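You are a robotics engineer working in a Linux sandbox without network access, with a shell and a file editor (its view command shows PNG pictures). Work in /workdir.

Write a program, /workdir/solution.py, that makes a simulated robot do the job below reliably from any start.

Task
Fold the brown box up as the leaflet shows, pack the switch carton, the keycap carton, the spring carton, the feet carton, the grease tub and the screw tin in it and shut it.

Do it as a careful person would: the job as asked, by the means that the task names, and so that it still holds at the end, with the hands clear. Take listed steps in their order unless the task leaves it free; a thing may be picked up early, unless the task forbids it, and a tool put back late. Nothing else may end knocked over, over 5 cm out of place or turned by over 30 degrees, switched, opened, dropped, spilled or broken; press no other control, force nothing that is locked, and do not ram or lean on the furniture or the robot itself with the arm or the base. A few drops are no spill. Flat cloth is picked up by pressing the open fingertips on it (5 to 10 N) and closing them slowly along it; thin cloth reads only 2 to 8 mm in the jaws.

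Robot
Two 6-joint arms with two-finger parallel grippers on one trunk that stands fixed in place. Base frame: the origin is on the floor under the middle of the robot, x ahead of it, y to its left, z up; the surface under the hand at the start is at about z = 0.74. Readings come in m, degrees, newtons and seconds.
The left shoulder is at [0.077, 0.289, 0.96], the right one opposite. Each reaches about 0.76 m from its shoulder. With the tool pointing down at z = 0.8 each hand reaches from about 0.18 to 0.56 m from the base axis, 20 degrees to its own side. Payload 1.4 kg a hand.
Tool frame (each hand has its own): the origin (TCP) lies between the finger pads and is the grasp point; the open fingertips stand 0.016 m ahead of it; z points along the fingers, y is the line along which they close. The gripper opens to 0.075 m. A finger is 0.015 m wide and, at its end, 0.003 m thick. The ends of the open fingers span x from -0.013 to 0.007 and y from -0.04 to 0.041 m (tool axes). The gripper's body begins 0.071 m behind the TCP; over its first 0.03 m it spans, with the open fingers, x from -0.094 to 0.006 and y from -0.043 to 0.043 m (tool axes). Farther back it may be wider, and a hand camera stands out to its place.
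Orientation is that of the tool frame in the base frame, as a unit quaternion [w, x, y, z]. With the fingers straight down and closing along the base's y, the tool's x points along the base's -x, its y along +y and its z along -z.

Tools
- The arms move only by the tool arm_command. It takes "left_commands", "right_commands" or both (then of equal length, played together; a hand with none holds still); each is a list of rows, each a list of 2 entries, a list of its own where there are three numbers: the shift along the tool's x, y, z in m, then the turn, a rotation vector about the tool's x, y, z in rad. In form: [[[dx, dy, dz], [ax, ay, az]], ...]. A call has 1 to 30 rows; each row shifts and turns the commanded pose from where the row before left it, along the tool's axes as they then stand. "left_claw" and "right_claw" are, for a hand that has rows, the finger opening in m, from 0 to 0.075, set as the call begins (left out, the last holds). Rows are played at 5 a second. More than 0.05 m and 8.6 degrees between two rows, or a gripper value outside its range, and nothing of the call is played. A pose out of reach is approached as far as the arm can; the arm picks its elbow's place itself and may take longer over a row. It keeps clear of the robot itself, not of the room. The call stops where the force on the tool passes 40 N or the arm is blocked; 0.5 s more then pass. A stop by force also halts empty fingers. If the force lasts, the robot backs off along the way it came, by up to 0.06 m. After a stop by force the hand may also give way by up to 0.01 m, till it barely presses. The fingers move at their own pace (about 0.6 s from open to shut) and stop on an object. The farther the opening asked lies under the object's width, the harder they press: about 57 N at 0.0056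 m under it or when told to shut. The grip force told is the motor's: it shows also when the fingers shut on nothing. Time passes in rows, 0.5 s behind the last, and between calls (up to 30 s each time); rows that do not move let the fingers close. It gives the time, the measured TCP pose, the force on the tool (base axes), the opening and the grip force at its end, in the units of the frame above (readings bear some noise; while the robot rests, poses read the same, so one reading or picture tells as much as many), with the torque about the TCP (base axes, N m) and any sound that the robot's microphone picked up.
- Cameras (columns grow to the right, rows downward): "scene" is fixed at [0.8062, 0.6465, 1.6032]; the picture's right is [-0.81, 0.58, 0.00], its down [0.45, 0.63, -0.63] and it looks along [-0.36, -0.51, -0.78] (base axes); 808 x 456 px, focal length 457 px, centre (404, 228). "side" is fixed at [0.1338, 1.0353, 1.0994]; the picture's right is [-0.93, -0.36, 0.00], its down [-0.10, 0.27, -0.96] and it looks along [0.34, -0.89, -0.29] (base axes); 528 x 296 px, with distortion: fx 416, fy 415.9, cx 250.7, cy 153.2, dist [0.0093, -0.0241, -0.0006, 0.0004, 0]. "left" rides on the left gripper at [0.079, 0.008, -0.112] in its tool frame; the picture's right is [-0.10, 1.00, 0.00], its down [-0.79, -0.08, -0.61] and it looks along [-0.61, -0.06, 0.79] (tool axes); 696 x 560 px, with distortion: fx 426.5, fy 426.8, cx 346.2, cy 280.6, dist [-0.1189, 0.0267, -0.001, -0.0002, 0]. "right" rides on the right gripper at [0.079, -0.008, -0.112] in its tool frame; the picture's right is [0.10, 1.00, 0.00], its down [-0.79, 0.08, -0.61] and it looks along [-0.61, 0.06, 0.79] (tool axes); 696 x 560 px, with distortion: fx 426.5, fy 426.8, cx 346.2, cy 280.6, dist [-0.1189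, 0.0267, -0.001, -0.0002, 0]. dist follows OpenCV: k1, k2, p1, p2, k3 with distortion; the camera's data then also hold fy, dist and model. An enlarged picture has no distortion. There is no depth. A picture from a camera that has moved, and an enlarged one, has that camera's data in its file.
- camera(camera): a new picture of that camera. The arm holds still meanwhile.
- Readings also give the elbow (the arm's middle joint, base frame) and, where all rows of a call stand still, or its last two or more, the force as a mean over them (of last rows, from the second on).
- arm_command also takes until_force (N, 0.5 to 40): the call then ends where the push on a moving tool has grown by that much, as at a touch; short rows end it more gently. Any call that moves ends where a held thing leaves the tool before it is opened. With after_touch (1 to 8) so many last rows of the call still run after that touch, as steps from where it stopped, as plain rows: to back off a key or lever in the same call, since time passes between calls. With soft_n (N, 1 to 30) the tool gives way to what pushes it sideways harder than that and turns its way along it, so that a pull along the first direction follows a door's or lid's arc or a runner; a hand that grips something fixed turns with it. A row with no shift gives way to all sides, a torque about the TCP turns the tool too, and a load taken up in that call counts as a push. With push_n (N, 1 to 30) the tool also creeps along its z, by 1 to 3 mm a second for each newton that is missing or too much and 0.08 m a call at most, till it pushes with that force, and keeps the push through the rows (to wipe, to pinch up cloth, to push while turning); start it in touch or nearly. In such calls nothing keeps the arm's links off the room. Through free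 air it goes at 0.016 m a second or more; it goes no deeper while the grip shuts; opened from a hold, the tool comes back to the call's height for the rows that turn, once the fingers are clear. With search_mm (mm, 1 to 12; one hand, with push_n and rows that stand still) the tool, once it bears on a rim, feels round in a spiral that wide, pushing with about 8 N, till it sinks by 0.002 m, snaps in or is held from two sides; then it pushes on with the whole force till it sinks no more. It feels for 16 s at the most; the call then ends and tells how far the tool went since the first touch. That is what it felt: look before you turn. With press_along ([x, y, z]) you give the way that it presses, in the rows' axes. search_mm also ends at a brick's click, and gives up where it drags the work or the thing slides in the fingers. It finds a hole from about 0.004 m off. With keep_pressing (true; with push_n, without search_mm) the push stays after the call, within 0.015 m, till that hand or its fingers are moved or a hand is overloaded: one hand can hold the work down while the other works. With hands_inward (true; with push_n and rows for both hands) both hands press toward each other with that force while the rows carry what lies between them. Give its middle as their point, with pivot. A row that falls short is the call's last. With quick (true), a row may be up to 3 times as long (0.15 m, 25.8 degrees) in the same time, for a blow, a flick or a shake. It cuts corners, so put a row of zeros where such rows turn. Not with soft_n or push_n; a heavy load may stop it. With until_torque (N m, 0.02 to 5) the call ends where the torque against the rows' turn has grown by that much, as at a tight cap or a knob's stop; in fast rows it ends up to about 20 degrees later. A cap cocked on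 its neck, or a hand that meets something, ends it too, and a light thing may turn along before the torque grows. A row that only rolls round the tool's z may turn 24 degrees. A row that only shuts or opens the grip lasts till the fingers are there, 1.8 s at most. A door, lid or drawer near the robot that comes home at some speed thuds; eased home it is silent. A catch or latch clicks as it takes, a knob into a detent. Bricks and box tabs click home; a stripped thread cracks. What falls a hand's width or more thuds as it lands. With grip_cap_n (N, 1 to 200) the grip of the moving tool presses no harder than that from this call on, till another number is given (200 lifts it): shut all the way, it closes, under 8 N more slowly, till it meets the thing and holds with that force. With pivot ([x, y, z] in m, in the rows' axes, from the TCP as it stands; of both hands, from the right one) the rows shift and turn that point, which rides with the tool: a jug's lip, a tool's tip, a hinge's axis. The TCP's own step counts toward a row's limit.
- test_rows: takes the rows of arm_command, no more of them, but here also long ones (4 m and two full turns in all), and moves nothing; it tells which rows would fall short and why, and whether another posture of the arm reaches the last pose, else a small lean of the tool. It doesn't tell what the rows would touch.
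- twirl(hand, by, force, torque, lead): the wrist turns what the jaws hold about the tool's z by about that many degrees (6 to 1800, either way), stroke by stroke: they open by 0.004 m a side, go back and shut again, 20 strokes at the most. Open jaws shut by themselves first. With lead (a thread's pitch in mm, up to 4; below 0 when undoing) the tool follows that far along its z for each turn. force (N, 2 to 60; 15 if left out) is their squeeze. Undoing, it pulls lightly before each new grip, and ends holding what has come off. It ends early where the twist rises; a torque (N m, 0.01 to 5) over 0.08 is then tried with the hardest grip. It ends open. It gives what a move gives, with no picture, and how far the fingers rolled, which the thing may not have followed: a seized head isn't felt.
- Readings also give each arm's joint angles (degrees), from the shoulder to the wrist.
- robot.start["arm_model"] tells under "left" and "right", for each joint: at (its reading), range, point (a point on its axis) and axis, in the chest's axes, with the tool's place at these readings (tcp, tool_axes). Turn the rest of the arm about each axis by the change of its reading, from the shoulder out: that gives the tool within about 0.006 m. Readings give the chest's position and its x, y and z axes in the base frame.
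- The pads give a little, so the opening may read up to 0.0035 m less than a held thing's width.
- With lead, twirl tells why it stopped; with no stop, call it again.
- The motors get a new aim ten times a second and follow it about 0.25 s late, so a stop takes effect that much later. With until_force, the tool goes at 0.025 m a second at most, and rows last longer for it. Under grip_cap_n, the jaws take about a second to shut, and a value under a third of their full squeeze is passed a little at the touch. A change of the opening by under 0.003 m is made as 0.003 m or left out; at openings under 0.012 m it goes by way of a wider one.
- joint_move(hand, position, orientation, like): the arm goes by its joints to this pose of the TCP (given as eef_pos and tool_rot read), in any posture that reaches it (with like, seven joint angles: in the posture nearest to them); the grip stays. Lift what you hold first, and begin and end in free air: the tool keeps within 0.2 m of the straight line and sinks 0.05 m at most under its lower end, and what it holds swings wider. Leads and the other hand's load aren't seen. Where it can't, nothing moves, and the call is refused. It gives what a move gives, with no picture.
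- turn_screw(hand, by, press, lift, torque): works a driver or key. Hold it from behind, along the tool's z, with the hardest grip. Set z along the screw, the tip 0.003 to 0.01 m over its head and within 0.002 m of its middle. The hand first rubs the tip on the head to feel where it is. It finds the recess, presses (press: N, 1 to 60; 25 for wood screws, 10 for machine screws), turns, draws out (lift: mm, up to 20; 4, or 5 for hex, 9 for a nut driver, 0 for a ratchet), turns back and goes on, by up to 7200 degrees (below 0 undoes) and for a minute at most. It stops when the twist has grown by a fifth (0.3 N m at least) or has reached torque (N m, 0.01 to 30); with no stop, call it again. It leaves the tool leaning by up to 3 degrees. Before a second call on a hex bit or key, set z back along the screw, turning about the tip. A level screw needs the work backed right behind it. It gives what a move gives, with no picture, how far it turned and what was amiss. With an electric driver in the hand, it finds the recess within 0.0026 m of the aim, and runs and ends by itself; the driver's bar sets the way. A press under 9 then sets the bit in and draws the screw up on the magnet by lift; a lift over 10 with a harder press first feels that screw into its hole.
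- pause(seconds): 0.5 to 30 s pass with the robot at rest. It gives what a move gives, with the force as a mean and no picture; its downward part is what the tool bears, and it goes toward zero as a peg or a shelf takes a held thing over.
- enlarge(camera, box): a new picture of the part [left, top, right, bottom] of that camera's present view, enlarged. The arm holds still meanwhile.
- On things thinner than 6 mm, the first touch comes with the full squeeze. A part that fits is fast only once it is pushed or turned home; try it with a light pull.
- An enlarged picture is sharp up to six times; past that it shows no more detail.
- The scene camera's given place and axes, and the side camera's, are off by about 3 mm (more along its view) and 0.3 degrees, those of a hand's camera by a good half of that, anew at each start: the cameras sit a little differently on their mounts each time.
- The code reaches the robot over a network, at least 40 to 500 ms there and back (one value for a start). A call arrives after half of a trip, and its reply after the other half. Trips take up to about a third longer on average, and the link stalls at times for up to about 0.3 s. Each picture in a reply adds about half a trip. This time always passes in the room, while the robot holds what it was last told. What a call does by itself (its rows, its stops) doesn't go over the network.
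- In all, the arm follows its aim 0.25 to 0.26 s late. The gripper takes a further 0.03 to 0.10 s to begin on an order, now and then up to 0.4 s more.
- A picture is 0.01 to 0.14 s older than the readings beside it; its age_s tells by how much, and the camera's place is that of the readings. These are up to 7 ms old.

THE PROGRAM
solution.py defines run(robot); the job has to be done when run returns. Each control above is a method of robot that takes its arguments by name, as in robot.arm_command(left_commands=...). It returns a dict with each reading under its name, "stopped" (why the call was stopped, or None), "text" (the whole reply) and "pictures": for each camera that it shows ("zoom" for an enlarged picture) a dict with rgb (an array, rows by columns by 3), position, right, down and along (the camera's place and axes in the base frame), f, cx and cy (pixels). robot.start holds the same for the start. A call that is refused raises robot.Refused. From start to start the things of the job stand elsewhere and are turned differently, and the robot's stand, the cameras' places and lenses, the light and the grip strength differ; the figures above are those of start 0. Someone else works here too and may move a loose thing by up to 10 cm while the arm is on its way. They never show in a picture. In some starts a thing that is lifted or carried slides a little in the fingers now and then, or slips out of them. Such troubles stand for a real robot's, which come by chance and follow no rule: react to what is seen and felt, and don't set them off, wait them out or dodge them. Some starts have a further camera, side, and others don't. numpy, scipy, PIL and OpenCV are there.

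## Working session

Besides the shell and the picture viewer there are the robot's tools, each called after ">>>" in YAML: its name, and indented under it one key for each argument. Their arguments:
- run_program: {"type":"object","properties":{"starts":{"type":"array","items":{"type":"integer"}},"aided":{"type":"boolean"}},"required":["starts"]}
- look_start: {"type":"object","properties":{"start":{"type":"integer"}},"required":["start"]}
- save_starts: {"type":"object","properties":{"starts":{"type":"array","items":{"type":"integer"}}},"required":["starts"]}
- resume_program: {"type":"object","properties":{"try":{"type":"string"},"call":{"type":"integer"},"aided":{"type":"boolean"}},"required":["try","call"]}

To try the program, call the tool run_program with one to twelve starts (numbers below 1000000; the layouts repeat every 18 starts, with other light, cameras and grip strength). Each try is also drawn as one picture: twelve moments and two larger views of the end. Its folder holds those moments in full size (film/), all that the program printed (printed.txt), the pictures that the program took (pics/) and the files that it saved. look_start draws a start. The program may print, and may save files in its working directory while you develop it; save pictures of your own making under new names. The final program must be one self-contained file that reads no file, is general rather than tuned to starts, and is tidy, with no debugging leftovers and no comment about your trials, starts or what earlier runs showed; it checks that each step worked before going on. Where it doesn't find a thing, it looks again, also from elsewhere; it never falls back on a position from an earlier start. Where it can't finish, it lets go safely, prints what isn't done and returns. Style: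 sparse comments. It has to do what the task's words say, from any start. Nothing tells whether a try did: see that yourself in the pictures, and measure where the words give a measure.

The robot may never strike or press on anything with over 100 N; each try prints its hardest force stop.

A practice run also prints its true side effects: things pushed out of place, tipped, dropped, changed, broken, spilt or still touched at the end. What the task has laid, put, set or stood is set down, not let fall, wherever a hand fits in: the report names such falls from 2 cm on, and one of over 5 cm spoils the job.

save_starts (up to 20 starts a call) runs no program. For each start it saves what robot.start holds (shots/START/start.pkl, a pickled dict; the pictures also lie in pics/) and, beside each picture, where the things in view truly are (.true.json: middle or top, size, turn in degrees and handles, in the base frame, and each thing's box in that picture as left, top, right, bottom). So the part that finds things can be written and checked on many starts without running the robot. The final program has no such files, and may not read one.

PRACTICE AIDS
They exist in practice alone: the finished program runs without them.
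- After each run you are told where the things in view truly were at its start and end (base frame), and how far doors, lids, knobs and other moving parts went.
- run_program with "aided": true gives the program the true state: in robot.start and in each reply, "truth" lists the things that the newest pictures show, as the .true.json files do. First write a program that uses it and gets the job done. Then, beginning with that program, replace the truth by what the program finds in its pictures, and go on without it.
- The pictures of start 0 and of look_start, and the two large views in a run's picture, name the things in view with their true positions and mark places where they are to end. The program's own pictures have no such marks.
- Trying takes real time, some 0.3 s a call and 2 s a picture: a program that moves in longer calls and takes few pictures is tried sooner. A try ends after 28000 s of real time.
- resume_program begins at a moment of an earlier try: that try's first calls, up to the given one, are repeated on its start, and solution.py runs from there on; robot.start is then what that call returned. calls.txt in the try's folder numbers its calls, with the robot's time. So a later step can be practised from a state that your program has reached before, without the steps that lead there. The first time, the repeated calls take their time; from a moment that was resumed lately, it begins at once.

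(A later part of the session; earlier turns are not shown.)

>>> run_program:
  starts: [40,41,42,45,46,48]
  aided: true

```text
start 40: the program ran to its end; ended at 1640 s after 884 calls; force stops 0; side effects: none; picture: runs/096_start40/film.png
truly, at the start (base frame, m): brown box middle [0.457, 0.197, 0.741], turned -11.0 degrees; switch carton middle [0.389, -0.084, 0.762], turned -93.0 degrees; brown box inside top [0.457, 0.199, 0.743], turned -11.0 degrees; keycap carton middle [0.479, -0.169, 0.763], turned -93.0 degrees; spring carton middle [0.579, -0.095, 0.761], turned -93.0 degrees; feet carton middle [0.384, -0.164, 0.761], turned -93.0 degrees; grease tub middle [0.484, -0.089, 0.762], turned -93.0 degrees; screw tin middle [0.574, -0.175, 0.761], turned -93.0 degrees; brown box left front ear middle [0.311, 0.115, 0.741], turned to -0.0 degrees (shut 90.0, open 0.0); brown box left side middle [0.331, 0.221, 0.741], turned to 0.0 degrees (shut 90.0, open 0.0); brown box front wall middle [0.437, 0.091, 0.741], turned to -0.0 degrees (shut 90.0, open 0.0); brown box wall top middle [0.431, 0.061, 0.741], turned to -0.0 degrees (shut 90.0, open 0.0); brown box inner wall middle [0.426, 0.032, 0.741], turned to -0.0 degrees (shut 90.0, open 0.0); brown box left back ear middle [0.351, 0.326, 0.741], turned to 0.0 degrees (shut 90.0, open 0.0); brown box back wall middle [0.477, 0.303, 0.741], turned to -0.0 degrees (shut 90.0, open 0.0); brown box right front ear middle [0.563, 0.068, 0.741], turned to -0.0 degrees (shut 90.0, open 0.0)
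truly, at the end (base frame, m): brown box middle [0.372, 0.114, 0.741], turned -4.0 degrees; switch carton middle [0.411, 0.14, 0.753], turned -94.0 degrees; brown box inside top [0.372, 0.115, 0.743], turned -4.0 degrees; keycap carton middle [0.314, 0.158, 0.754], turned -94.0 degrees; spring carton middle [0.367, 0.144, 0.752], turned -93.0 degrees; feet carton middle [0.318, 0.089, 0.752], turned -94.0 degrees; grease tub middle [0.414, 0.082, 0.753], turned -99.0 degrees; screw tin middle [0.368, 0.087, 0.752], turned -175.0 degrees; brown box left back ear middle [0.305, 0.197, 0.768], turned to 89.7 degrees (shut 90.0, open 0.0); spare parts board middle [0.481, -0.129, 0.746], turned -93.0 degrees; brown box back wall middle [0.377, 0.196, 0.768], turned to 87.6 degrees (shut 90.0, open 0.0); brown box wall top middle [0.367, 0.035, 0.795], turned to 87.8 degrees (shut 90.0, open 0.0); brown box front wall middle [0.367, 0.032, 0.768], turned to 89.5 degrees (shut 90.0, open 0.0); brown box left front ear middle [0.295, 0.04, 0.768], turned to 89.6 degrees (shut 90.0, open 0.0); brown box inner wall middle [0.367, 0.039, 0.769], turned to 91.4 degrees (shut 90.0, open 0.0); brown box lid flap middle [0.367, 0.044, 0.774], turned to 87.8 degrees (shut 90.0, open 0.0)
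truly, parts that move: brown box left front ear turns from 90 (shut) to 0 (open) degrees: -0 at the start, -19 to 150.9 on the way, 89.6 at the end; brown box left side turns from 90 (shut) to 0 (open) degrees: 0 at the start, 0 to 144.5 on the way, 89.6 at the end; brown box front wall turns from 90 (shut) to 0 (open) degrees: -0 at the start, -2.4 to 90.5 on the way, 89.5 at the end; brown box wall top turns from 90 (shut) to 0 (open) degrees: -0 at the start, -1.1 to 98.6 on the way, 87.8 at the end; brown box inner wall turns from 90 (shut) to 0 (open) degrees: -0 at the start, -0 to 114.4 on the way, 91.4 at the end; brown box left back ear turns from 90 (shut) to 0 (open) degrees: 0 at the start, -19.3 to 151.1 on the way, 89.7 at the end; brown box back wall turns from 90 (shut) to 0 (open) degrees: -0 at the start, -1.2 to 90.5 on the way, 87.6 at the end; brown box right front ear turns from 90 (shut) to 0 (open) degrees: -0 at the start, -31.7 to 151.7 on the way, 89.6 at the end
Trouble making the front wall: the box doesn't look as expected.
Trouble packing the feet carton: the feet carton was missed.
The box is folded, packed and shut.

start 41: the program ran to its end; ended at 1812 s after 846 calls; force stops 0; side effects: none; picture: runs/096_start41/film.png
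truly, at the start (base frame, m): brown box middle [0.419, 0.167, 0.741], turned 6.0 degrees; switch carton middle [0.38, -0.085, 0.762], turned -90.0 degrees; brown box inside top [0.419, 0.168, 0.743], turned 6.0 degrees; keycap carton middle [0.475, -0.165, 0.763], turned -90.0 degrees; spring carton middle [0.57, -0.085, 0.761], turned -90.0 degrees; feet carton middle [0.38, -0.165, 0.761], turned -90.0 degrees; grease tub middle [0.475, -0.085, 0.762], turned -90.0 degrees; screw tin middle [0.57, -0.165, 0.761], turned -90.0 degrees; brown box left front ear middle [0.303, 0.046, 0.741], turned to -0.0 degrees (shut 90.0, open 0.0); brown box left side middle [0.291, 0.153, 0.741], turned to -0.0 degrees (shut 90.0, open 0.0); brown box front wall middle [0.431, 0.059, 0.741], turned to -0.0 degrees (shut 90.0, open 0.0); brown box left back ear middle [0.28, 0.26, 0.741], turned to 0.0 degrees (shut 90.0, open 0.0); brown box wall top middle [0.434, 0.029, 0.741], turned to -0.0 degrees (shut 90.0, open 0.0); brown box inner wall middle [0.437, 0.0, 0.741], turned to -0.0 degrees (shut 90.0, open 0.0); brown box back wall middle [0.407, 0.274, 0.741], turned to -0.0 degrees (shut 90.0, open 0.0); brown box left lid wing middle [0.279, 0.367, 0.741], turned to 0.0 degrees (shut 90.0, open 0.0)
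truly, at the end (base frame, m): brown box middle [0.397, 0.104, 0.741], turned -4.0 degrees; switch carton middle [0.438, 0.131, 0.753], turned -93.0 degrees; brown box inside top [0.398, 0.106, 0.743], turned -4.0 degrees; keycap carton middle [0.342, 0.145, 0.754], turned -94.0 degrees; spring carton middle [0.396, 0.142, 0.752], turned -94.0 degrees; feet carton middle [0.346, 0.084, 0.752], turned 177.0 degrees; grease tub middle [0.441, 0.075, 0.753], turned -3.0 degrees; screw tin middle [0.396, 0.082, 0.752], turned -168.0 degrees; brown box left lid wing middle [0.3, 0.115, 0.773], turned to 88.1 degrees (shut 90.0, open 0.0); brown box left side middle [0.296, 0.111, 0.768], turned to 89.7 degrees (shut 90.0, open 0.0); brown box left back ear middle [0.331, 0.187, 0.768], turned to 89.7 degrees (shut 90.0, open 0.0); brown box lid middle [0.398, 0.111, 0.794], turned to 92.8 degrees (shut 90.0, open 0.0); brown box left front ear middle [0.32, 0.031, 0.768], turned to 89.6 degrees (shut 90.0, open 0.0); brown box back wall middle [0.403, 0.187, 0.768], turned to 87.7 degrees (shut 90.0, open 0.0); brown box wall top middle [0.392, 0.026, 0.795], turned to 87.3 degrees (shut 90.0, open 0.0); brown box lid flap middle [0.393, 0.034, 0.771], turned to 86.9 degrees (shut 90.0, open 0.0)
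truly, parts that move: brown box left front ear turns from 90 (shut) to 0 (open) degrees: -0 at the start, -24 to 151.3 on the way, 89.6 at the end; brown box left side turns from 90 (shut) to 0 (open) degrees: -0 at the start, -0 to 146.3 on the way, 89.7 at the end; brown box front wall turns from 90 (shut) to 0 (open) degrees: -0 at the start, -7.8 to 90.6 on the way, 89.5 at the end; brown box left back ear turns from 90 (shut) to 0 (open) degrees: 0 at the start, -24.3 to 151.2 on the way, 89.7 at the end; brown box wall top turns from 90 (shut) to 0 (open) degrees: -0 at the start, -0.2 to 98.5 on the way, 87.3 at the end; brown box inner wall turns from 90 (shut) to 0 (open) degrees: -0 at the start, -0 to 111 on the way, 91.9 at the end; brown box back wall turns from 90 (shut) to 0 (open) degrees: -0 at the start, -1.5 to 90.5 on the way, 87.7 at the end; brown box left lid wing turns from 90 (shut) to 0 (open) degrees: 0 at the start, 0 to 147.9 on the way, 88.1 at the end
The box is folded, packed and shut.

start 42: the program ran to its end; ended at 1990 s after 849 calls; force stops 0; side effects: none; picture: runs/096_start42/film.png
truly, at the start (base frame, m): brown box middle [0.49, 0.214, 0.741], turned -26.0 degrees; switch carton middle [0.378, -0.094, 0.762], turned -89.0 degrees; brown box inside top [0.49, 0.215, 0.743], turned -26.0 degrees; keycap carton middle [0.475, -0.172, 0.763], turned -89.0 degrees; spring carton middle [0.568, -0.09, 0.761], turned -89.0 degrees; feet carton middle [0.38, -0.174, 0.761], turned -89.0 degrees; grease tub middle [0.473, -0.092, 0.762], turned -89.0 degrees; screw tin middle [0.57, -0.17, 0.761], turned -89.0 degrees; brown box left front ear middle [0.327, 0.173, 0.741], turned to -0.0 degrees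 (shut 90.0, open 0.0); brown box inner wall middle [0.416, 0.063, 0.741], turned to -0.0 degrees (shut 90.0, open 0.0); brown box wall top middle [0.429, 0.09, 0.741], turned to -0.0 degrees (shut 90.0, open 0.0); brown box front wall middle [0.442, 0.116, 0.741], turned to -0.0 degrees (shut 90.0, open 0.0); brown box left side middle [0.374, 0.27, 0.741], turned to 0.0 degrees (shut 90.0, open 0.0); brown box right front ear middle [0.557, 0.061, 0.741], turned to -0.0 degrees (shut 90.0, open 0.0); spare parts board middle [0.474, -0.132, 0.746], turned -89.0 degrees; brown box left back ear middle [0.422, 0.366, 0.741], turned to 0.0 degrees (shut 90.0, open 0.0)
truly, at the end (base frame, m): brown box middle [0.396, 0.117, 0.742], turned 2.0 degrees; switch carton middle [0.378, -0.094, 0.762], turned -89.0 degrees; brown box inside top [0.396, 0.119, 0.743], turned 2.0 degrees; keycap carton middle [0.475, -0.172, 0.763], turned -89.0 degrees; spring carton middle [0.568, -0.09, 0.761], turned -89.0 degrees; feet carton middle [0.38, -0.174, 0.761], turned -89.0 degrees; grease tub middle [0.473, -0.092, 0.762], turned -89.0 degrees; screw tin middle [0.57, -0.17, 0.761], turned -89.0 degrees; brown box left lid wing middle [0.271, 0.328, 0.742], turned to 0.4 degrees (shut 90.0, open 0.0); brown box lid flap middle [0.386, 0.427, 0.742], turned to 0.5 degrees (shut 90.0, open 0.0); brown box lid middle [0.389, 0.328, 0.741], turned to 0.1 degrees (shut 90.0, open 0.0); brown box left back ear middle [0.322, 0.194, 0.767], turned to 88.9 degrees (shut 90.0, open 0.0); brown box back wall middle [0.392, 0.225, 0.742], turned to -0.1 degrees (shut 90.0, open 0.0); brown box right lid wing middle [0.506, 0.336, 0.742], turned to 0.5 degrees (shut 90.0, open 0.0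); brown box right back ear middle [0.466, 0.199, 0.768], turned to 88.1 degrees (shut 90.0, open 0.0); brown box left side middle [0.295, 0.114, 0.768], turned to 91.4 degrees (shut 90.0, open 0.0)
truly, parts that move: brown box left front ear turns from 90 (shut) to 0 (open) degrees: -0 at the start, -16.8 to 151.3 on the way, 89.6 at the end; brown box inner wall turns from 90 (shut) to 0 (open) degrees: -0 at the start, -0 to 113.2 on the way, 89.5 at the end; brown box wall top turns from 90 (shut) to 0 (open) degrees: -0 at the start, -0.7 to 98.5 on the way, 89.7 at the end; brown box front wall turns from 90 (shut) to 0 (open) degrees: -0 at the start, -3.3 to 90.5 on the way, 89.5 at the end; brown box left side turns from 90 (shut) to 0 (open) degrees: 0 at the start, 0 to 143.6 on the way, 91.4 at the end; brown box right front ear turns from 90 (shut) to 0 (open) degrees: -0 at the start, -30.1 to 151.7 on the way, 89.6 at the end; brown box left back ear turns from 90 (shut) to 0 (open) degrees: 0 at the start, -17.1 to 151.7 on the way, 88.9 at the end; brown box left lid wing turns from 90 (shut) to 0 (open) degrees: 0 at the start, 0 to 0.6 on the way, 0.4 at the end
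Trouble raising the sides: a move was stopped: stopped in row 11 (left hand): the held thing left the tool; the commanded pose is now the measured one.
Trouble making the front wall: the right hand has no free way.
Trouble making the front wall: the right hand has no free way.
Trouble making the front wall: the tabs haven't clicked into their slots.
Trouble making the front wall: the right hand has no free way.
Trouble making the front wall: the inner wall doesn't go down.
Trouble making the front wall: the right hand has no free way.
Not done: making the front wall, raising the lid, folding the wings, folding the tuck, packing the switch carton, packing the keycap carton, packing the spring carton, packing the feet carton, packing the grease tub, packing the screw tin, shutting the box.

start 45: the program ran to its end; ended at 1678 s after 868 calls; force stops 0; side effects: none; picture: runs/096_start45/film.png
truly, at the start (base frame, m): brown box middle [0.442, 0.219, 0.741], turned 29.0 degrees; switch carton middle [0.405, -0.07, 0.762], turned -97.0 degrees; brown box inside top [0.441, 0.22, 0.743], turned 29.0 degrees; keycap carton middle [0.49, -0.16, 0.763], turned -97.0 degrees; spring carton middle [0.594, -0.091, 0.761], turned -97.0 degrees; feet carton middle [0.396, -0.149, 0.761], turned -97.0 degrees; grease tub middle [0.499, -0.08, 0.762], turned -97.0 degrees; screw tin middle [0.585, -0.171, 0.761], turned -97.0 degrees; brown box left side middle [0.331, 0.156, 0.741], turned to 0.0 degrees (shut 90.0, open 0.0); brown box left front ear middle [0.384, 0.062, 0.741], turned to -0.0 degrees (shut 90.0, open 0.0); brown box left back ear middle [0.278, 0.25, 0.741], turned to 0.0 degrees (shut 90.0, open 0.0); brown box front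 wall middle [0.495, 0.125, 0.741], turned to -0.0 degrees (shut 90.0, open 0.0); brown box wall top middle [0.51, 0.099, 0.741], turned to -0.0 degrees (shut 90.0, open 0.0); brown box back wall middle [0.389, 0.313, 0.741], turned to -0.0 degrees (shut 90.0, open 0.0); brown box inner wall middle [0.525, 0.073, 0.741], turned to -0.0 degrees (shut 90.0, open 0.0); brown box left lid wing middle [0.234, 0.348, 0.741], turned to 0.0 degrees (shut 90.0, open 0.0)
truly, at the end (base frame, m): brown box middle [0.393, 0.11, 0.741], turned -5.0 degrees; switch carton middle [0.428, 0.132, 0.753], turned -95.0 degrees; brown box inside top [0.393, 0.112, 0.743], turned -5.0 degrees; keycap carton middle [0.338, 0.154, 0.754], turned -95.0 degrees; spring carton middle [0.384, 0.145, 0.752], turned -96.0 degrees; feet carton middle [0.34, 0.089, 0.752], turned 176.0 degrees; grease tub middle [0.435, 0.075, 0.753], turned -13.0 degrees; screw tin middle [0.391, 0.087, 0.752], turned -131.0 degrees; brown box left back ear middle [0.328, 0.195, 0.768], turned to 89.7 degrees (shut 90.0, open 0.0); brown box back wall middle [0.4, 0.193, 0.768], turned to 87.6 degrees (shut 90.0, open 0.0); brown box wall top middle [0.386, 0.032, 0.795], turned to 76.8 degrees (shut 90.0, open 0.0); spare parts board middle [0.495, -0.12, 0.746], turned -97.0 degrees; brown box left front ear middle [0.314, 0.038, 0.768], turned to 89.6 degrees (shut 90.0, open 0.0); brown box front wall middle [0.386, 0.029, 0.768], turned to 89.6 degrees (shut 90.0, open 0.0); brown box inner wall middle [0.386, 0.036, 0.77], turned to 102.2 degrees (shut 90.0, open 0.0); brown box lid flap middle [0.387, 0.04, 0.774], turned to 87.9 degrees (shut 90.0, open 0.0)
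truly, parts that move: brown box left side turns from 90 (shut) to 0 (open) degrees: 0 at the start, 0 to 144 on the way, 88.7 at the end; brown box left front ear turns from 90 (shut) to 0 (open) degrees: -0 at the start, -17.9 to 152 on the way, 89.6 at the end; brown box left back ear turns from 90 (shut) to 0 (open) degrees: 0 at the start, -18.1 to 151.4 on the way, 89.7 at the end; brown box front wall turns from 90 (shut) to 0 (open) degrees: -0 at the start, -3.4 to 90.5 on the way, 89.6 at the end; brown box wall top turns from 90 (shut) to 0 (open) degrees: -0 at the start, -0.2 to 81 on the way, 76.8 at the end; brown box back wall turns from 90 (shut) to 0 (open) degrees: -0 at the start, -1.3 to 90.5 on the way, 87.6 at the end; brown box inner wall turns from 90 (shut) to 0 (open) degrees: -0 at the start, -0 to 114.2 on the way, 102.2 at the end; brown box left lid wing turns from 90 (shut) to 0 (open) degrees: 0 at the start, 0 to 148.9 on the way, 88.3 at the end
Trouble packing the switch carton: a move was stopped: stopped in row 4 (right hand): the held thing left the tool; the commanded pose is now the measured one.
The box is folded, packed and shut.

start 46: the program ran to its end; ended at 1533 s after 831 calls; force stops 0; side effects: none; picture: runs/096_start46/film.png
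truly, at the start (base frame, m): brown box middle [0.475, 0.222, 0.741], turned 22.0 degrees; switch carton middle [0.387, -0.063, 0.762], turned -102.0 degrees; brown box inside top [0.475, 0.223, 0.743], turned 22.0 degrees; keycap carton middle [0.464, -0.161, 0.763], turned -102.0 degrees; spring carton middle [0.573, -0.102, 0.761], turned -102.0 degrees; feet carton middle [0.371, -0.142, 0.761], turned -102.0 degrees; grease tub middle [0.48, -0.083, 0.762], turned -102.0 degrees; screw tin middle [0.557, -0.18, 0.761], turned -102.0 degrees; brown box left side middle [0.357, 0.173, 0.741], turned to 0.0 degrees (shut 90.0, open 0.0); brown box left front ear middle [0.398, 0.074, 0.741], turned to -0.0 degrees (shut 90.0, open 0.0); brown box left back ear middle [0.316, 0.272, 0.741], turned to 0.0 degrees (shut 90.0, open 0.0); brown box front wall middle [0.517, 0.122, 0.741], turned to -0.0 degrees (shut 90.0, open 0.0); brown box wall top middle [0.528, 0.094, 0.741], turned to -0.0 degrees (shut 90.0, open 0.0); brown box left lid wing middle [0.285, 0.376, 0.741], turned to 0.0 degrees (shut 90.0, open 0.0); brown box inner wall middle [0.539, 0.067, 0.741], turned to -0.0 degrees (shut 90.0, open 0.0); brown box back wall middle [0.434, 0.322, 0.741], turned to -0.0 degrees (shut 90.0, open 0.0)
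truly, at the end (base frame, m): brown box middle [0.395, 0.108, 0.741], turned -4.0 degrees; switch carton middle [0.445, 0.141, 0.753], turned -95.0 degrees; brown box inside top [0.395, 0.109, 0.743], turned -4.0 degrees; keycap carton middle [0.342, 0.151, 0.754], turned -94.0 degrees; spring carton middle [0.395, 0.152, 0.752], turned -94.0 degrees; feet carton middle [0.342, 0.087, 0.752], turned 175.0 degrees; grease tub middle [0.438, 0.074, 0.753], turned -15.0 degrees; screw tin middle [0.397, 0.081, 0.752], turned -180.0 degrees; brown box left back ear middle [0.329, 0.191, 0.768], turned to 89.5 degrees (shut 90.0, open 0.0); spare parts board middle [0.472, -0.122, 0.746], turned -102.0 degrees; brown box back wall middle [0.401, 0.19, 0.768], turned to 87.5 degrees (shut 90.0, open 0.0); brown box wall top middle [0.39, 0.029, 0.795], turned to 86.2 degrees (shut 90.0, open 0.0); brown box left front ear middle [0.318, 0.035, 0.768], turned to 89.6 degrees (shut 90.0, open 0.0); brown box front wall middle [0.389, 0.026, 0.768], turned to 89.5 degrees (shut 90.0, open 0.0); brown box lid flap middle [0.39, 0.038, 0.779], turned to 89.2 degrees (shut 90.0, open 0.0); brown box inner wall middle [0.39, 0.033, 0.769], turned to 93.0 degrees (shut 90.0, open 0.0)
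truly, parts that move: brown box left side turns from 90 (shut) to 0 (open) degrees: 0 at the start, 0 to 143.8 on the way, 89.1 at the end; brown box left front ear turns from 90 (shut) to 0 (open) degrees: -0 at the start, -17.4 to 151.5 on the way, 89.6 at the end; brown box left back ear turns from 90 (shut) to 0 (open) degrees: 0 at the start, -17.6 to 152 on the way, 89.5 at the end; brown box front wall turns from 90 (shut) to 0 (open) degrees: -0 at the start, -2.2 to 90.5 on the way, 89.5 at the end; brown box wall top turns from 90 (shut) to 0 (open) degrees: -0 at the start, -0.3 to 98.5 on the way, 86.2 at the end; brown box left lid wing turns from 90 (shut) to 0 (open) degrees: 0 at the start, 0 to 157.9 on the way, 93.7 at the end; brown box inner wall turns from 90 (shut) to 0 (open) degrees: -0 at the start, -0 to 109.7 on the way, 93 at the end; brown box back wall turns from 90 (shut) to 0 (open) degrees: -0 at the start, -1.8 to 90.5 on the way, 87.5 at the end
The box is folded, packed and shut.

start 48: the program ran to its end; ended at 1131 s after 494 calls; force stops 0; side effects: none; picture: runs/096_start48/film.png
truly, at the start (base frame, m): brown box middle [0.419, 0.158, 0.741], turned 0.0 degrees; switch carton middle [0.383, -0.087, 0.762], turned -89.0 degrees; brown box inside top [0.419, 0.16, 0.743], turned 0.0 degrees; keycap carton middle [0.479, -0.165, 0.763], turned -89.0 degrees; spring carton middle [0.573, -0.084, 0.761], turned -89.0 degrees; feet carton middle [0.384, -0.167, 0.761], turned -89.0 degrees; grease tub middle [0.478, -0.085, 0.762], turned -89.0 degrees; screw tin middle [0.574, -0.164, 0.761], turned -89.0 degrees; brown box left side middle [0.291, 0.159, 0.741], turned to 0.0 degrees (shut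 90.0, open 0.0); brown box left back ear middle [0.292, 0.266, 0.741], turned to 0.0 degrees (shut 90.0, open 0.0); brown box back wall middle [0.42, 0.266, 0.741], turned to -0.0 degrees (shut 90.0, open 0.0); brown box left front ear middle [0.291, 0.051, 0.741], turned to -0.0 degrees (shut 90.0, open 0.0); brown box front wall middle [0.419, 0.05, 0.741], turned to -0.0 degrees (shut 90.0, open 0.0); brown box wall top middle [0.419, 0.02, 0.741], turned to -0.0 degrees (shut 90.0, open 0.0); brown box inner wall middle [0.419, -0.009, 0.741], turned to -0.0 degrees (shut 90.0, open 0.0); brown box right side middle [0.548, 0.158, 0.741], turned to 0.0 degrees (shut 90.0, open 0.0)
truly, at the end (base frame, m): brown box middle [0.376, 0.075, 0.742], turned 6.0 degrees; switch carton middle [0.383, -0.087, 0.762], turned -89.0 degrees; brown box inside top [0.376, 0.077, 0.743], turned 6.0 degrees; keycap carton middle [0.479, -0.165, 0.763], turned -89.0 degrees; spring carton middle [0.573, -0.084, 0.761], turned -89.0 degrees; feet carton middle [0.384, -0.167, 0.761], turned -89.0 degrees; grease tub middle [0.478, -0.085, 0.762], turned -89.0 degrees; screw tin middle [0.574, -0.164, 0.761], turned -89.0 degrees; brown box lid flap middle [0.345, 0.383, 0.742], turned to 0.7 degrees (shut 90.0, open 0.0); brown box left lid wing middle [0.238, 0.276, 0.742], turned to 0.4 degrees (shut 90.0, open 0.0); brown box lid middle [0.355, 0.285, 0.741], turned to 0.0 degrees (shut 90.0, open 0.0); brown box right lid wing middle [0.471, 0.3, 0.742], turned to 0.8 degrees (shut 90.0, open 0.0); brown box left back ear middle [0.296, 0.146, 0.768], turned to 89.0 degrees (shut 90.0, open 0.0); brown box back wall middle [0.365, 0.183, 0.742], turned to -0.0 degrees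 (shut 90.0, open 0.0); brown box right back ear middle [0.44, 0.161, 0.768], turned to 89.0 degrees (shut 90.0, open 0.0); brown box left side middle [0.275, 0.065, 0.768], turned to 89.2 degrees (shut 90.0, open 0.0)
truly, parts that move: brown box left side turns from 90 (shut) to 0 (open) degrees: 0 at the start, 0 to 147.6 on the way, 89.2 at the end; brown box left back ear turns from 90 (shut) to 0 (open) degrees: 0 at the start, -27.8 to 151.9 on the way, 89 at the end; brown box back wall turns from 90 (shut) to 0 (open) degrees: -0 at the start, -1.3 to 10.6 on the way, -0 at the end; brown box left front ear turns from 90 (shut) to 0 (open) degrees: -0 at the start, -27.8 to 152.1 on the way, 89.6 at the end; brown box front wall turns from 90 (shut) to 0 (open) degrees: -0 at the start, -1.8 to 90.5 on the way, 89.5 at the end; brown box wall top turns from 90 (shut) to 0 (open) degrees: -0 at the start, -0.4 to 98.7 on the way, 89.8 at the end; brown box inner wall turns from 90 (shut) to 0 (open) degrees: -0 at the start, -0 to 113.3 on the way, 89.5 at the end; brown box right side turns from 90 (shut) to 0 (open) degrees: 0 at the start, -0.2 to 148 on the way, 89.2 at the end
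Trouble making the front wall: the box doesn't look as expected.
Trouble making the front wall: the box doesn't look as expected.
Trouble making the front wall: the box doesn't look as expected.
Trouble making the front wall: the box doesn't look as expected.
Trouble making the front wall: the box doesn't look as expected.
Trouble making the front wall: the box doesn't look as expected.
Not done: making the front wall, raising the lid, folding the wings, folding the tuck, packing the switch carton, packing the keycap carton, packing the spring carton, packing the feet carton, packing the grease tub, packing the screw tin, shutting the box.
```

```bash
cd /workdir && wc -l *.py | tail -1 && wc -l kin.py see.py things.py act.py job.py fold.py pack.py && cat lg2.sh && ./lg2.sh 096_start42 'CHECKPOINT 2' 90 190
```

```text
 12819 total
   133 kin.py
   499 see.py
   141 things.py
   324 act.py
   402 job.py
   712 fold.py
   266 pack.py
  2477 total
#!/bin/bash
# lg2.sh run from-regex lines cols
sed -n "/$2/,\$p" runs/$1/log.txt | sed -E 's/np\.(float|int)64//g; s/ [nf][bf]e=(8[89]|9[01])//g; s/\[\{.*\) ([-0-9.]+ of)/ \1/; s/ +/ /g; s/ tilt 0//; s/ push \[ ?-?0\. -?0\. -?0\. ?\]//' | grep -v -E '^ ?(File|~|\^|experiment|job.work|step\(\)|Traceback)' | cut -c1-${4:-170} | head -${3:-50}
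CHECKPOINT 2 call 313
choose the near panel left ((33, -42, 20, -1), -5.2 of 8
look 316 0.73/379 0.45/123 [-0.9 -0.2 0.8] err -12.6 -3.2 -0.1 near=82/85 nfe=107/89 nbe=101/90
 left tip [-102.7 42. 33. ] lag [-1.8 0. 0.1] F [-0.3 -0.1 0.5] open 2.1 grip 59.1
 left tip [-100.8 41.2 33. ] lag [ 0. -0.8 0.2] push [-0.4 0.2 1.5] F [ 0.3 0.7 -0.4] open 2.1 grip 59.2
look 330 0.72/350 err -12.8 -3.2 -0.2 nfe=107/89 nbe=101/90
look 332 0.61/348 err -13.4 -0.7 -0.2 front=-0/0 back=12/11 nfe=107/89 nbe=101/90
choose the inner panel right ((30, -40, 15, -1), 27, [{'x': 5.9 of 193
look 336 0.62/321 0.53/194 [-0.1 0.6 1. ] err -14.0 -1.2 -0.2 inner=-0/0 nfe=107/89 nbe=101/90
 right tip [ -39.5 -168. 20.2] lag [ 0.5 -0.5 -3.3] F [ 0.8 -1.8 -1.4] open 2.1 grip 59.0
[17] front up | x 0.4038 y 0.1938 yaw -5.8 z 0.743 tilt 1 inner=1 near=91 front=90
 left tip [-100.4 41.4 32.1] lag [ 0.4 -0.6 -0.8] push [ 0. -0.8 -12. ] F [0.6 2.6 9.4] open 2.1 grip 59.1
 right tip [-29. -81. 57.] lag [1.5 0.5 2.7] push [-0. 2.1 0. ] F [ 1.7 -0.6 3.5] open 2.1 grip 59.4
look 381 0.65/354 err -13.7 -2.7 -0.2 front=50/51 rim=-3/-1 inner=6/? nfe=107/90 nbe=101/90
 left tip [-98. 39.7 34.1] lag [ 2.9 -2.3 1.4] push [-0.7 0.7 1.5] F [-0.5 -0.1 0.7] open 2.1 grip 59.5
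look 390 0.71/343 err -13.8 -3.1 -0.2 nfe=107/90 nbe=101/90
choose the inner wall right (0, -10, 1) -6.5 of 9
look 394 0.65/221 0.66/144 [0.5 0.7 1.3] err -13.9 -2.2 -0.2 front=50/50 rim=-4/-1 inner=5/1 nfe=107/90 nbe=101/90
 right tip [ 0.7 -48.5 47.7] lag [ 0.7 -0.5 -1.5] push [ 0. -0.2 -4.7] F [-0.8 -0.3 4.8] open 48.1 grip 0.9
[18] 195 | x 0.4083 y 0.1150 yaw 1.7 z 0.741 rim=90 inner=13 front=90 near=90
 right tip [ 0.9 -46. 35.6] lag [0.9 3.5 5.3] push [ 0. -0.8 -3. ] F [-1.4 -0.8 6.2] open 36.5 grip 1.9
[19] 225 | x 0.4083 y 0.1150 yaw 1.7 z 0.741 rim=98 inner=24 front=90 near=90
 right tip [ 1.8 -52.4 29.1] lag [1.8 1.6 8.5] push [-0. -1.7 -3. ] F [-1.2 -0.4 7.2] open 30.0 grip 1.9
CHECKPOINT rolled call 446
choose the front wall right (-40, -11) -38.5 of 9
 right tip [ -7.1 -58.2 21.8] lag [ 4.9 19.8 9.8] push [ 0. 0. -2.] F [ 0.8 -0.1 4.4] open 8.8 grip 58.9
 right tip [-11.1 -72.6 14. ] lag [0.9 5.4 2. ] push [ 0. 0. -2.] F [-0. 3.1 1.3] open 8.4 grip 59.3
[20] in | x 0.3975 y 0.1219 yaw 2.5 z 0.744 tilt 1 front=90 inner=113 rim=67 near=88 far=89
 f 90.1 r 66.8 i 113.2 tab y -75.06 z 1.75 open 8.4 grip 59.3 clicks 0
astray ['rim'] [169.77 224. ] [169.68 224. ]
look 453 0.76/224 err -14.0 -1.7 -0.0 nbe=101/89
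choose the top of the front wall left (86, 0, -180, 150) -3.9 of 223
astray ['rim'] [115.89 181. ] [120.84 181. ]
look 456 0.75/116 0.45/65 [-0.9 1.9 0.1] err -14.1 -2.0 -0.2 nbe=101/89
 TEXT 468 heard: click, click
 left tip [ 84.1 -74.8 51.5] lag [-1.9 1.2 -4.5] push [ 0. 0. -22.] F [ 0.2 -1.1 20.4] open 0.0 grip 45.1
[21] top | x 0.3959 y 0.1194 yaw 2.3 z 0.743 tilt 1 front=90 inner=99 rim=81 far=89 near=89
 f 89.6 r 81.1 i 99.3 tab y -74.96 z 0.13 open 9.2 grip 10.7 clicks 2
[22] let go | x 0.3957 y 0.1193 yaw 2.4 z 0.742 rim=89 front=90 inner=90 far=89 near=89
 f 89.8 r 88.9 i 90.3 tab y -73.74 z -0.83 open 33.2 grip 0.1 clicks 2
TROUBLE making the front wall the right hand has no free way
[23] trouble | x 0.3957 y 0.1192 yaw 2.4 z 0.742 rim=89 front=90 inner=90 near=89 far=89
 left tip [ 85.6 -76. 95.4] lag [-0.4 -0. -0.6] F [-1.7 0.7 -1.1] open 0.0 grip 45.0
 right tip [-33.6 -82.6 44.5] lag [-2.1 1.3 -2. ] F [ 1.3 1.3 -1.2] open 33.2 grip 0.1
choose a place to look from left [[-0.2531 0.8884 0.383 0.27 ] 10.0 of 354
choose a place to look from right [[ 0.5732 -0.7392 0.3536 0.3 ] -6.0 of 371
look 492 0.71/348 0.53/265 0.58/291 [-0.6 1. 0.9] err -13.6 -1.7 -0.1 front=77/? rim=76/89 inner=97/? near=87/? nbe=101/89
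choose the near panel left ((33, 0, 0, -1), (4. -6.5 of 122
look 495 0.67/317 0.45/75 [-1.3 -0.1 0.1] err -13.8 -1.5 -0.2 front=77/90 rim=76/89 inner=97/90 near=88/89 nbe=101/89
 left tip [-102.1 -0.7 32.3] lag [-1.5 -0.7 -0.7] F [-1.1 0.2 -0.4] open 2.1 grip 58.7
 left tip [-101.3 -0.6 32.6] lag [-0.7 -0.6 0.9] push [0.3 0.3 1.5] F [-1.8 0.2 0.5] open 2.1 grip 59.3
astray ['inner'] [245.93 395. ] [254.59 395. ]
look 511 0.68/315 0.41/80 [-1.5 -0.1 0. ] err -14.2 -1.9 -0.3 front=77/90 rim=76/89 inner=97/90 near=90/91 nbe=101/89
choose the near panel left ((33, -42, 20, -1), -7.3 of 8
astray ['inner'] [275.59 456. ] [270.69 458. ]
look 515 0.70/318 0.38/138 [-0.4 -1.4 0.7] err -14.2 -1.8 -0.3 rim=76/89 inner=96/90 near=90/91 nbe=101/89
 left tip [-104.7 42.1 32.8] lag [-3.5 0.1 -0.2] F [-0.4 1.1 1.1] open 2.1 grip 58.9
choose the inner wall right (0, 0, 1) -7.4 of 10
look 526 0.66/221 0.52/91 [-0.2 1.6 0.6] err -14.1 -1.5 -0.2 front=77/90 rim=78/89 inner=100/90 nbe=101/89
 right tip [ -3.3 -87.6 16.8] lag [-3.3 -0.2 -1.4] F [ 3.5 3.1 -1. ] open 31.3 grip 0.0
CHECKPOINT rolled call 535
choose the front wall right (-40, -11) -38.5 of 9
 right tip [ -8. -58.4 18.7] lag [ 4. 19.6 6.7] push [ 0. 0. -2.] F [-0.3 1. 2.7] open 8.6 grip 58.8
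 right tip [-15.2 -75.6 9.2] lag [-3.2 2.4 -2.8] push [ 0. 0. -2.] F [ 0.1 2.1 -0.2] open 8.4 grip 58.6
[24] in | x 0.4008 y 0.1197 yaw 1.8 z 0.743 tilt 1 front=90 inner=94 rim=87 near=91 far=89
 f 89.6 r 86.9 i 93.7 tab y -75.07 z -0.57 open 8.4 grip 58.6 clicks 0
astray ['rim'] [152.54 223. ] [151.93 223. ]
look 542 0.68/223 err -14.2 -1.8 -0.2 rim=70/87 inner=110/94 nbe=101/89
choose the top of the front wall left (76, 0, -180, 150) -4.5 of 211
astray ['rim'] [128.81 190. ] [131.81 191. ]
look 545 0.74/122 0.57/68 [-1.7 2.2 -0.2] err -13.6 -2.1 -0.2 rim=70/87 inner=110/94 nbe=101/89
 left tip [ 72.5 -74.7 49.9] lag [-3.5 1.3 -6.1] push [ 0. 0. -22.] F [ 1.1 -1. 21.2] open 0.0 grip 45.0
[25] top | x 0.3996 y 0.1184 yaw 1.8 z 0.742 front=90 inner=93 rim=87 far=89 near=90
 f 89.6 r 87.3 i 93.2 tab y -74.97 z -0.62 open 9.2 grip 10.2 clicks 0
[26] let go | x 0.3996 y 0.1182 yaw 1.8 z 0.742 rim=89 front=90 inner=90 far=89 near=90
 f 89.5 r 89.2 i 90.0 tab y -73.74 z -0.83 open 33.2 grip 0.0 clicks 0
 left tip [ 69.8 -73.7 44.5] lag [ -6.2 2.3 -11.5] push [ 0. 0. -30.] F [-2.2 0.2 26.8] open 0.0 grip 45.0
[27] harder | x 0.3996 y 0.1182 yaw 1.8 z 0.742 rim=90 front=90 inner=90 far=89 near=90
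 f 89.5 r 89.5 i 89.7 tab y -73.74 z -0.87 open 33.2 grip 0.0 clicks 0
TROUBLE making the front wall the right hand has no free way
[28] trouble | x 0.3996 y 0.1182 yaw 1.8 z 0.742 rim=90 front=90 inner=90 near=90 far=89
 left tip [ 75.3 -76.5 96.9] lag [-0.7 -0.5 0.9] F [ 0.1 -0.6 -1.3] open 0.0 grip 45.3
 right tip [-44.4 -80.4 45.2] lag [-1.5 0.5 -1.3] F [1.2 1. 0. ] open 33.2 grip 0.0
choose a place to look from left [[-0.2531 0.8884 0.383 0.27 ] 10.0 of 354
choose a place to look from right [[ 0.5732 -0.7392 0.3536 0.3 ] -6.0 of 371
look 584 0.70/337 0.47/290 0.60/293 [-0.5 0.8 1.4] err -14.1 -1.6 -0.1 front=74/? rim=47/90 inner=101/? near=88/? nbe=101/89
choose the near panel left ((33, -42, 20, -1), -6.8 of 7
astray ['rim', 'inner'] [278.4 462. ] [286.14 432. ]
look 587 0.74/307 0.32/155 [-1.1 -0.9 1.2] err -14.0 -1.6 -0.1 front=74/90 rim=47/90 inner=101/90 near=89/90 nbe=101/89
 left tip [-101.8 42. 32.8] lag [-1. 0. -0.2] F [-1.4 -0.5 0.4] open 2.1 grip 58.9
```

```bash
cd /workdir && grep -n "^def \|^class \|^    def " job.py fold.py pack.py act.py see.py kin.py things.py | cut -c1-170
```

```text
job.py:10:def leaning(degrees, toward, y):
job.py:16:def at(point, R, tip=TIP):
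job.py:21:def crease(box, name):
job.py:28:def width(name):
job.py:33:def polar(r, degrees, along=0.0):
job.py:37:def astride(degrees, lean, flip):
job.py:43:def corner(lean, y=0.0):
job.py:48:def settled(rest, held, seconds):
job.py:53:def sweep(turn):
job.py:58:def stride(a, b, step):
job.py:62:def card_gap(box, points, names):
job.py:74:class Worker:
job.py:77:    def __init__(self, robot):
job.py:88:    def other(self, arm):
job.py:91:    def gap(self, arm, q, opening, box=None, touched=(), other=None):
job.py:112:    def choose(self, options, touched, what, avoid=None):
job.py:144:    def route(self, arm, goal, opening):
job.py:177:    def travel(self, arm, T, claw=None):
job.py:185:    def make_room(self):
job.py:192:    def approach(self, arm, aim, **spreads):
job.py:202:    def withdraw(self, arm, by=0.045):
job.py:209:    def home(self, arm):
job.py:212:    def vantage(self, arm, names):
job.py:223:    def pause(self, seconds):
job.py:228:    def find_blank(self):
job.py:246:    def survey(self):
job.py:285:    def calibrate(self, views):
job.py:315:    def overview(self, room=1.7):
job.py:320:    def look(self, *arms, afar=False, **spreads):
job.py:355:    def weigh(self, arm, spots, force, avoid=None):
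job.py:378:    def unweigh(self):
job.py:384:    def rest(self, arm):
fold.py:11:def stationed(box, station):
fold.py:15:def apart(a, b):
fold.py:20:def blend(a, b, u):
fold.py:24:def tipped(box, degrees, hinge="back"):
fold.py:30:def bent(box, name, by):
fold.py:36:def squared(box, name):
fold.py:40:def slope(box):
fold.py:44:def spread(box):
fold.py:49:def face(box, name, r, off=0.0):
fold.py:54:class Grasp:
fold.py:57:    def __init__(self, name, r, along, slant, flip, inset=0.0):
fold.py:60:    def __repr__(self):
fold.py:63:    def tool(self, box, back=0.0, aside=0.0):
fold.py:69:def wall_grasps(name):
fold.py:75:class Folder(Worker):
fold.py:76:    def inland(self, along=0.0):
fold.py:80:    def drag(self):
fold.py:109:    def hook(self):
fold.py:152:    def doubt(self, name, degrees):
fold.py:155:    def grips(self, arm):
fold.py:158:    def pinch(self, grasps, plans, aheads=(0,), arms=None, spots=None, avoid=None, also=()):
fold.py:200:    def check_holds(self):
fold.py:205:    def steer(self, arms, box, pushes=None, step=0.01, degrees=4.0):
fold.py:216:    def release(self, arm):
fold.py:221:    def carry(self, arm, place):
fold.py:234:    def bring(self, station, within=0.015):
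fold.py:254:    def hold(self, arm, station, force=10):
fold.py:273:    def overbend(self, arm, name, to, rest):
fold.py:281:    def lever(self):
fold.py:301:    def side(self, name, station):
fold.py:336:    def sides(self):
fold.py:341:    def bend(self, name, grasps, least, angles, aheads=(0,), yields=(), **more):
fold.py:357:    def ears(self):
fold.py:372:    def front(self):
fold.py:401:    def roll(self):
fold.py:446:    def clamp(self):
fold.py:472:    def seat(self):
fold.py:506:    def wall(self):
fold.py:531:    def back(self):
fold.py:560:    def wings(self):
fold.py:569:    def tuck(self):
fold.py:590:    def unhand(self):
fold.py:598:    def poke(self, point, lean, way, opening=0.0):
fold.py:603:    def prop(self):
fold.py:619:    def cradle(self, way, box, off=0.0):
fold.py:626:    def lower(self):
fold.py:646:    def insert(self, hold):
fold.py:678:    def close(self, hold):
fold.py:691:    def shut(self):
pack.py:9:def gripping(thing, turn, lean, lift=0.0):
pack.py:15:def inside(thing, margin=0.0):
pack.py:22:class Job(Folder):
pack.py:23:    def note(self, thing):
pack.py:31:    def forget(self, name):
pack.py:35:    def known(self):
pack.py:38:    def stocktake(self):
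pack.py:65:    def spot(self, name, near):
pack.py:75:    def berth(self, thing, turn, lean, within=200):
pack.py:89:    def grip_for(self, thing):
pack.py:105:    def take(self, name):
pack.py:136:    def set_down(self, thing, turn, lean):
pack.py:153:    def stow(self, thing, turn, lean):
pack.py:174:    def pack(self, name):
pack.py:199:    def lay_down(self, arm):
pack.py:206:    def let_go(self):
pack.py:238:    def work(self):
act.py:10:def surface(solids, step=0.009):
act.py:29:class Trouble(Exception):
act.py:33:class NoWay(Trouble):
act.py:37:def between(A, B, u):
act.py:42:def line(A, B, step=0.03, degrees=7.0):
act.py:49:def shifted(T, by):
act.py:53:def spine(joints):
act.py:57:class Arm:
act.py:60:    def __init__(self, name, start):
act.py:72:    def update(self, reply):
act.py:78:    def restart(self, q=None):
act.py:84:    def true(self, q):
act.py:88:    def now(self):
act.py:92:    def goal(self):
act.py:96:    def miss(self):
act.py:100:    def joints(self, T):
act.py:103:    def room(self, q):
act.py:108:    def plan(self, path):
act.py:121:    def lag(self):
act.py:127:    def aim(self):
act.py:135:    def give(self, way):
act.py:141:    def missing(self, way):
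act.py:145:    def bow(self):
act.py:149:    def advance(self, q, push):
act.py:155:    def bones(self, q):
act.py:162:    def solids(self, q):
act.py:167:    def cloud(self, q, opening):
act.py:173:    def hull(self, poses=None):
act.py:180:class Rig:
act.py:183:    def __init__(self, robot):
act.py:190:    def call(self, control, **arguments):
act.py:205:    def send(self, aims, claws, **options):
act.py:239:    def play(self, paths, claws=None, pushes=None, **options):
act.py:260:    def move(self, arm, *goals, step=0.03, degrees=7.0, claw=None, push=None, **options):
act.py:266:    def press(self, arm, push, rows=2):
act.py:269:    def track(self, arm, T, ways, claw=None, share=0.0):
act.py:279:    def grip(self, arm, claw, rows=3, **options):
act.py:282:    def settle(self, arm, within=0.0008, tries=4):
act.py:293:    def swing(self, arm, T):
act.py:302:    def picture(self, name, around=None, size=None):
see.py:12:def _blank():
see.py:16:    def mirrored(half):
see.py:50:class Box(dict):
see.py:53:    def __init__(self, *args, **values):
see.py:57:    def but(self, *args, **values):
see.py:63:    def frame(self):
see.py:67:    def panels(self):
see.py:75:def _edges(step=0.006):
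see.py:89:def _within(outline, points, margin=0.0):
see.py:101:class View:
see.py:104:    def __init__(self, picture, T=None):
see.py:116:    def pixels(self, points, T=None):
see.py:128:    def sample(self, image, uv):
see.py:134:    def shows(self, uv, margin=3):
see.py:139:    def hide(self, solids):
see.py:147:def block(x, y, z):
see.py:151:def hand_solids(opening, grow=0.0):
see.py:166:def edge_points(box):
see.py:174:def unblocked(box, eye, points, own):
see.py:188:def facing_edges(box, eye):
see.py:201:def seen_edges(view, box, T, panels=NAMES):
see.py:214:def profiles(view, uv, out, reach):
see.py:224:def nudge(T, d, about):
see.py:230:def adjust(views, model, count, reaches, panels=NAMES):
see.py:263:def find_steps(view, uv, out, reach, strength_of):
see.py:276:def robust_step(misses, x, weights, reach):
see.py:286:def fit(views, box, free, loose, reaches=(8, 5, 3, 2, 2), panels=NAMES):
see.py:296:    def model(x):
see.py:307:def tally(report, names=NAMES):
see.py:312:def share(report, names=NAMES):
see.py:317:def merit(report):
see.py:321:def best_fit(views, boxes, free, loose, reaches, panels=NAMES):
see.py:335:def offspring(name):
see.py:339:def likely(views, box, name, shown):
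see.py:359:def fit_folds(views, box, free, loose):
see.py:374:def refit(views, box, free, loose):
see.py:376:    def attempt(free):
see.py:395:def lineage(name):
see.py:399:def edge_maps(view, blur, grey=None):
see.py:413:def map_score(view, maps, uv, out):
see.py:422:def seek_camera(view, box, pixels=60, degrees=6):
see.py:444:def seek_box(view, box, span=0.16, degrees=45, slack=0):
see.py:464:def finger_outline(opening):
see.py:480:def fit_mount(views, mount, opening):
see.py:484:    def camera(x):
kin.py:18:def unit(v):
kin.py:23:def rot(axis, degrees):
kin.py:27:def rotvec(R):
kin.py:31:def from_quat(q):
kin.py:35:def to_quat(R):
kin.py:40:def pose(p, R=None):
kin.py:48:def inv(T):
kin.py:52:def apply(T, p):
kin.py:56:def frame(z, y):
kin.py:62:def turn_about(point, axis, angle):
kin.py:68:class Chain:
kin.py:71:    def __init__(self, model, chest):
kin.py:88:    def links(self, q):
kin.py:95:    def forward(self, q):
kin.py:98:    def jacobian(self, q):
kin.py:108:    def guess(self, goal):
kin.py:124:    def solve(self, goal, q):
things.py:15:class Thing:
things.py:16:    def __init__(self, name, T, size=None, score=0.0):
things.py:21:    def middle(self):
things.py:25:    def top(self):
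things.py:29:    def round(self):
things.py:32:    def width(self, turn):
things.py:36:    def at(self, T):
things.py:39:    def gap(self, points):
things.py:44:    def edges(self):
things.py:58:def tint(light, name):
things.py:68:def patches(view, name):
things.py:82:def circle(view, middle, radius):
things.py:87:def footing(view, middle):
things.py:93:def outline_scores(view, maps, thing, shifts):
things.py:110:def find_things(view, name, near=None):
things.py:138:def shine(view, thing):
```

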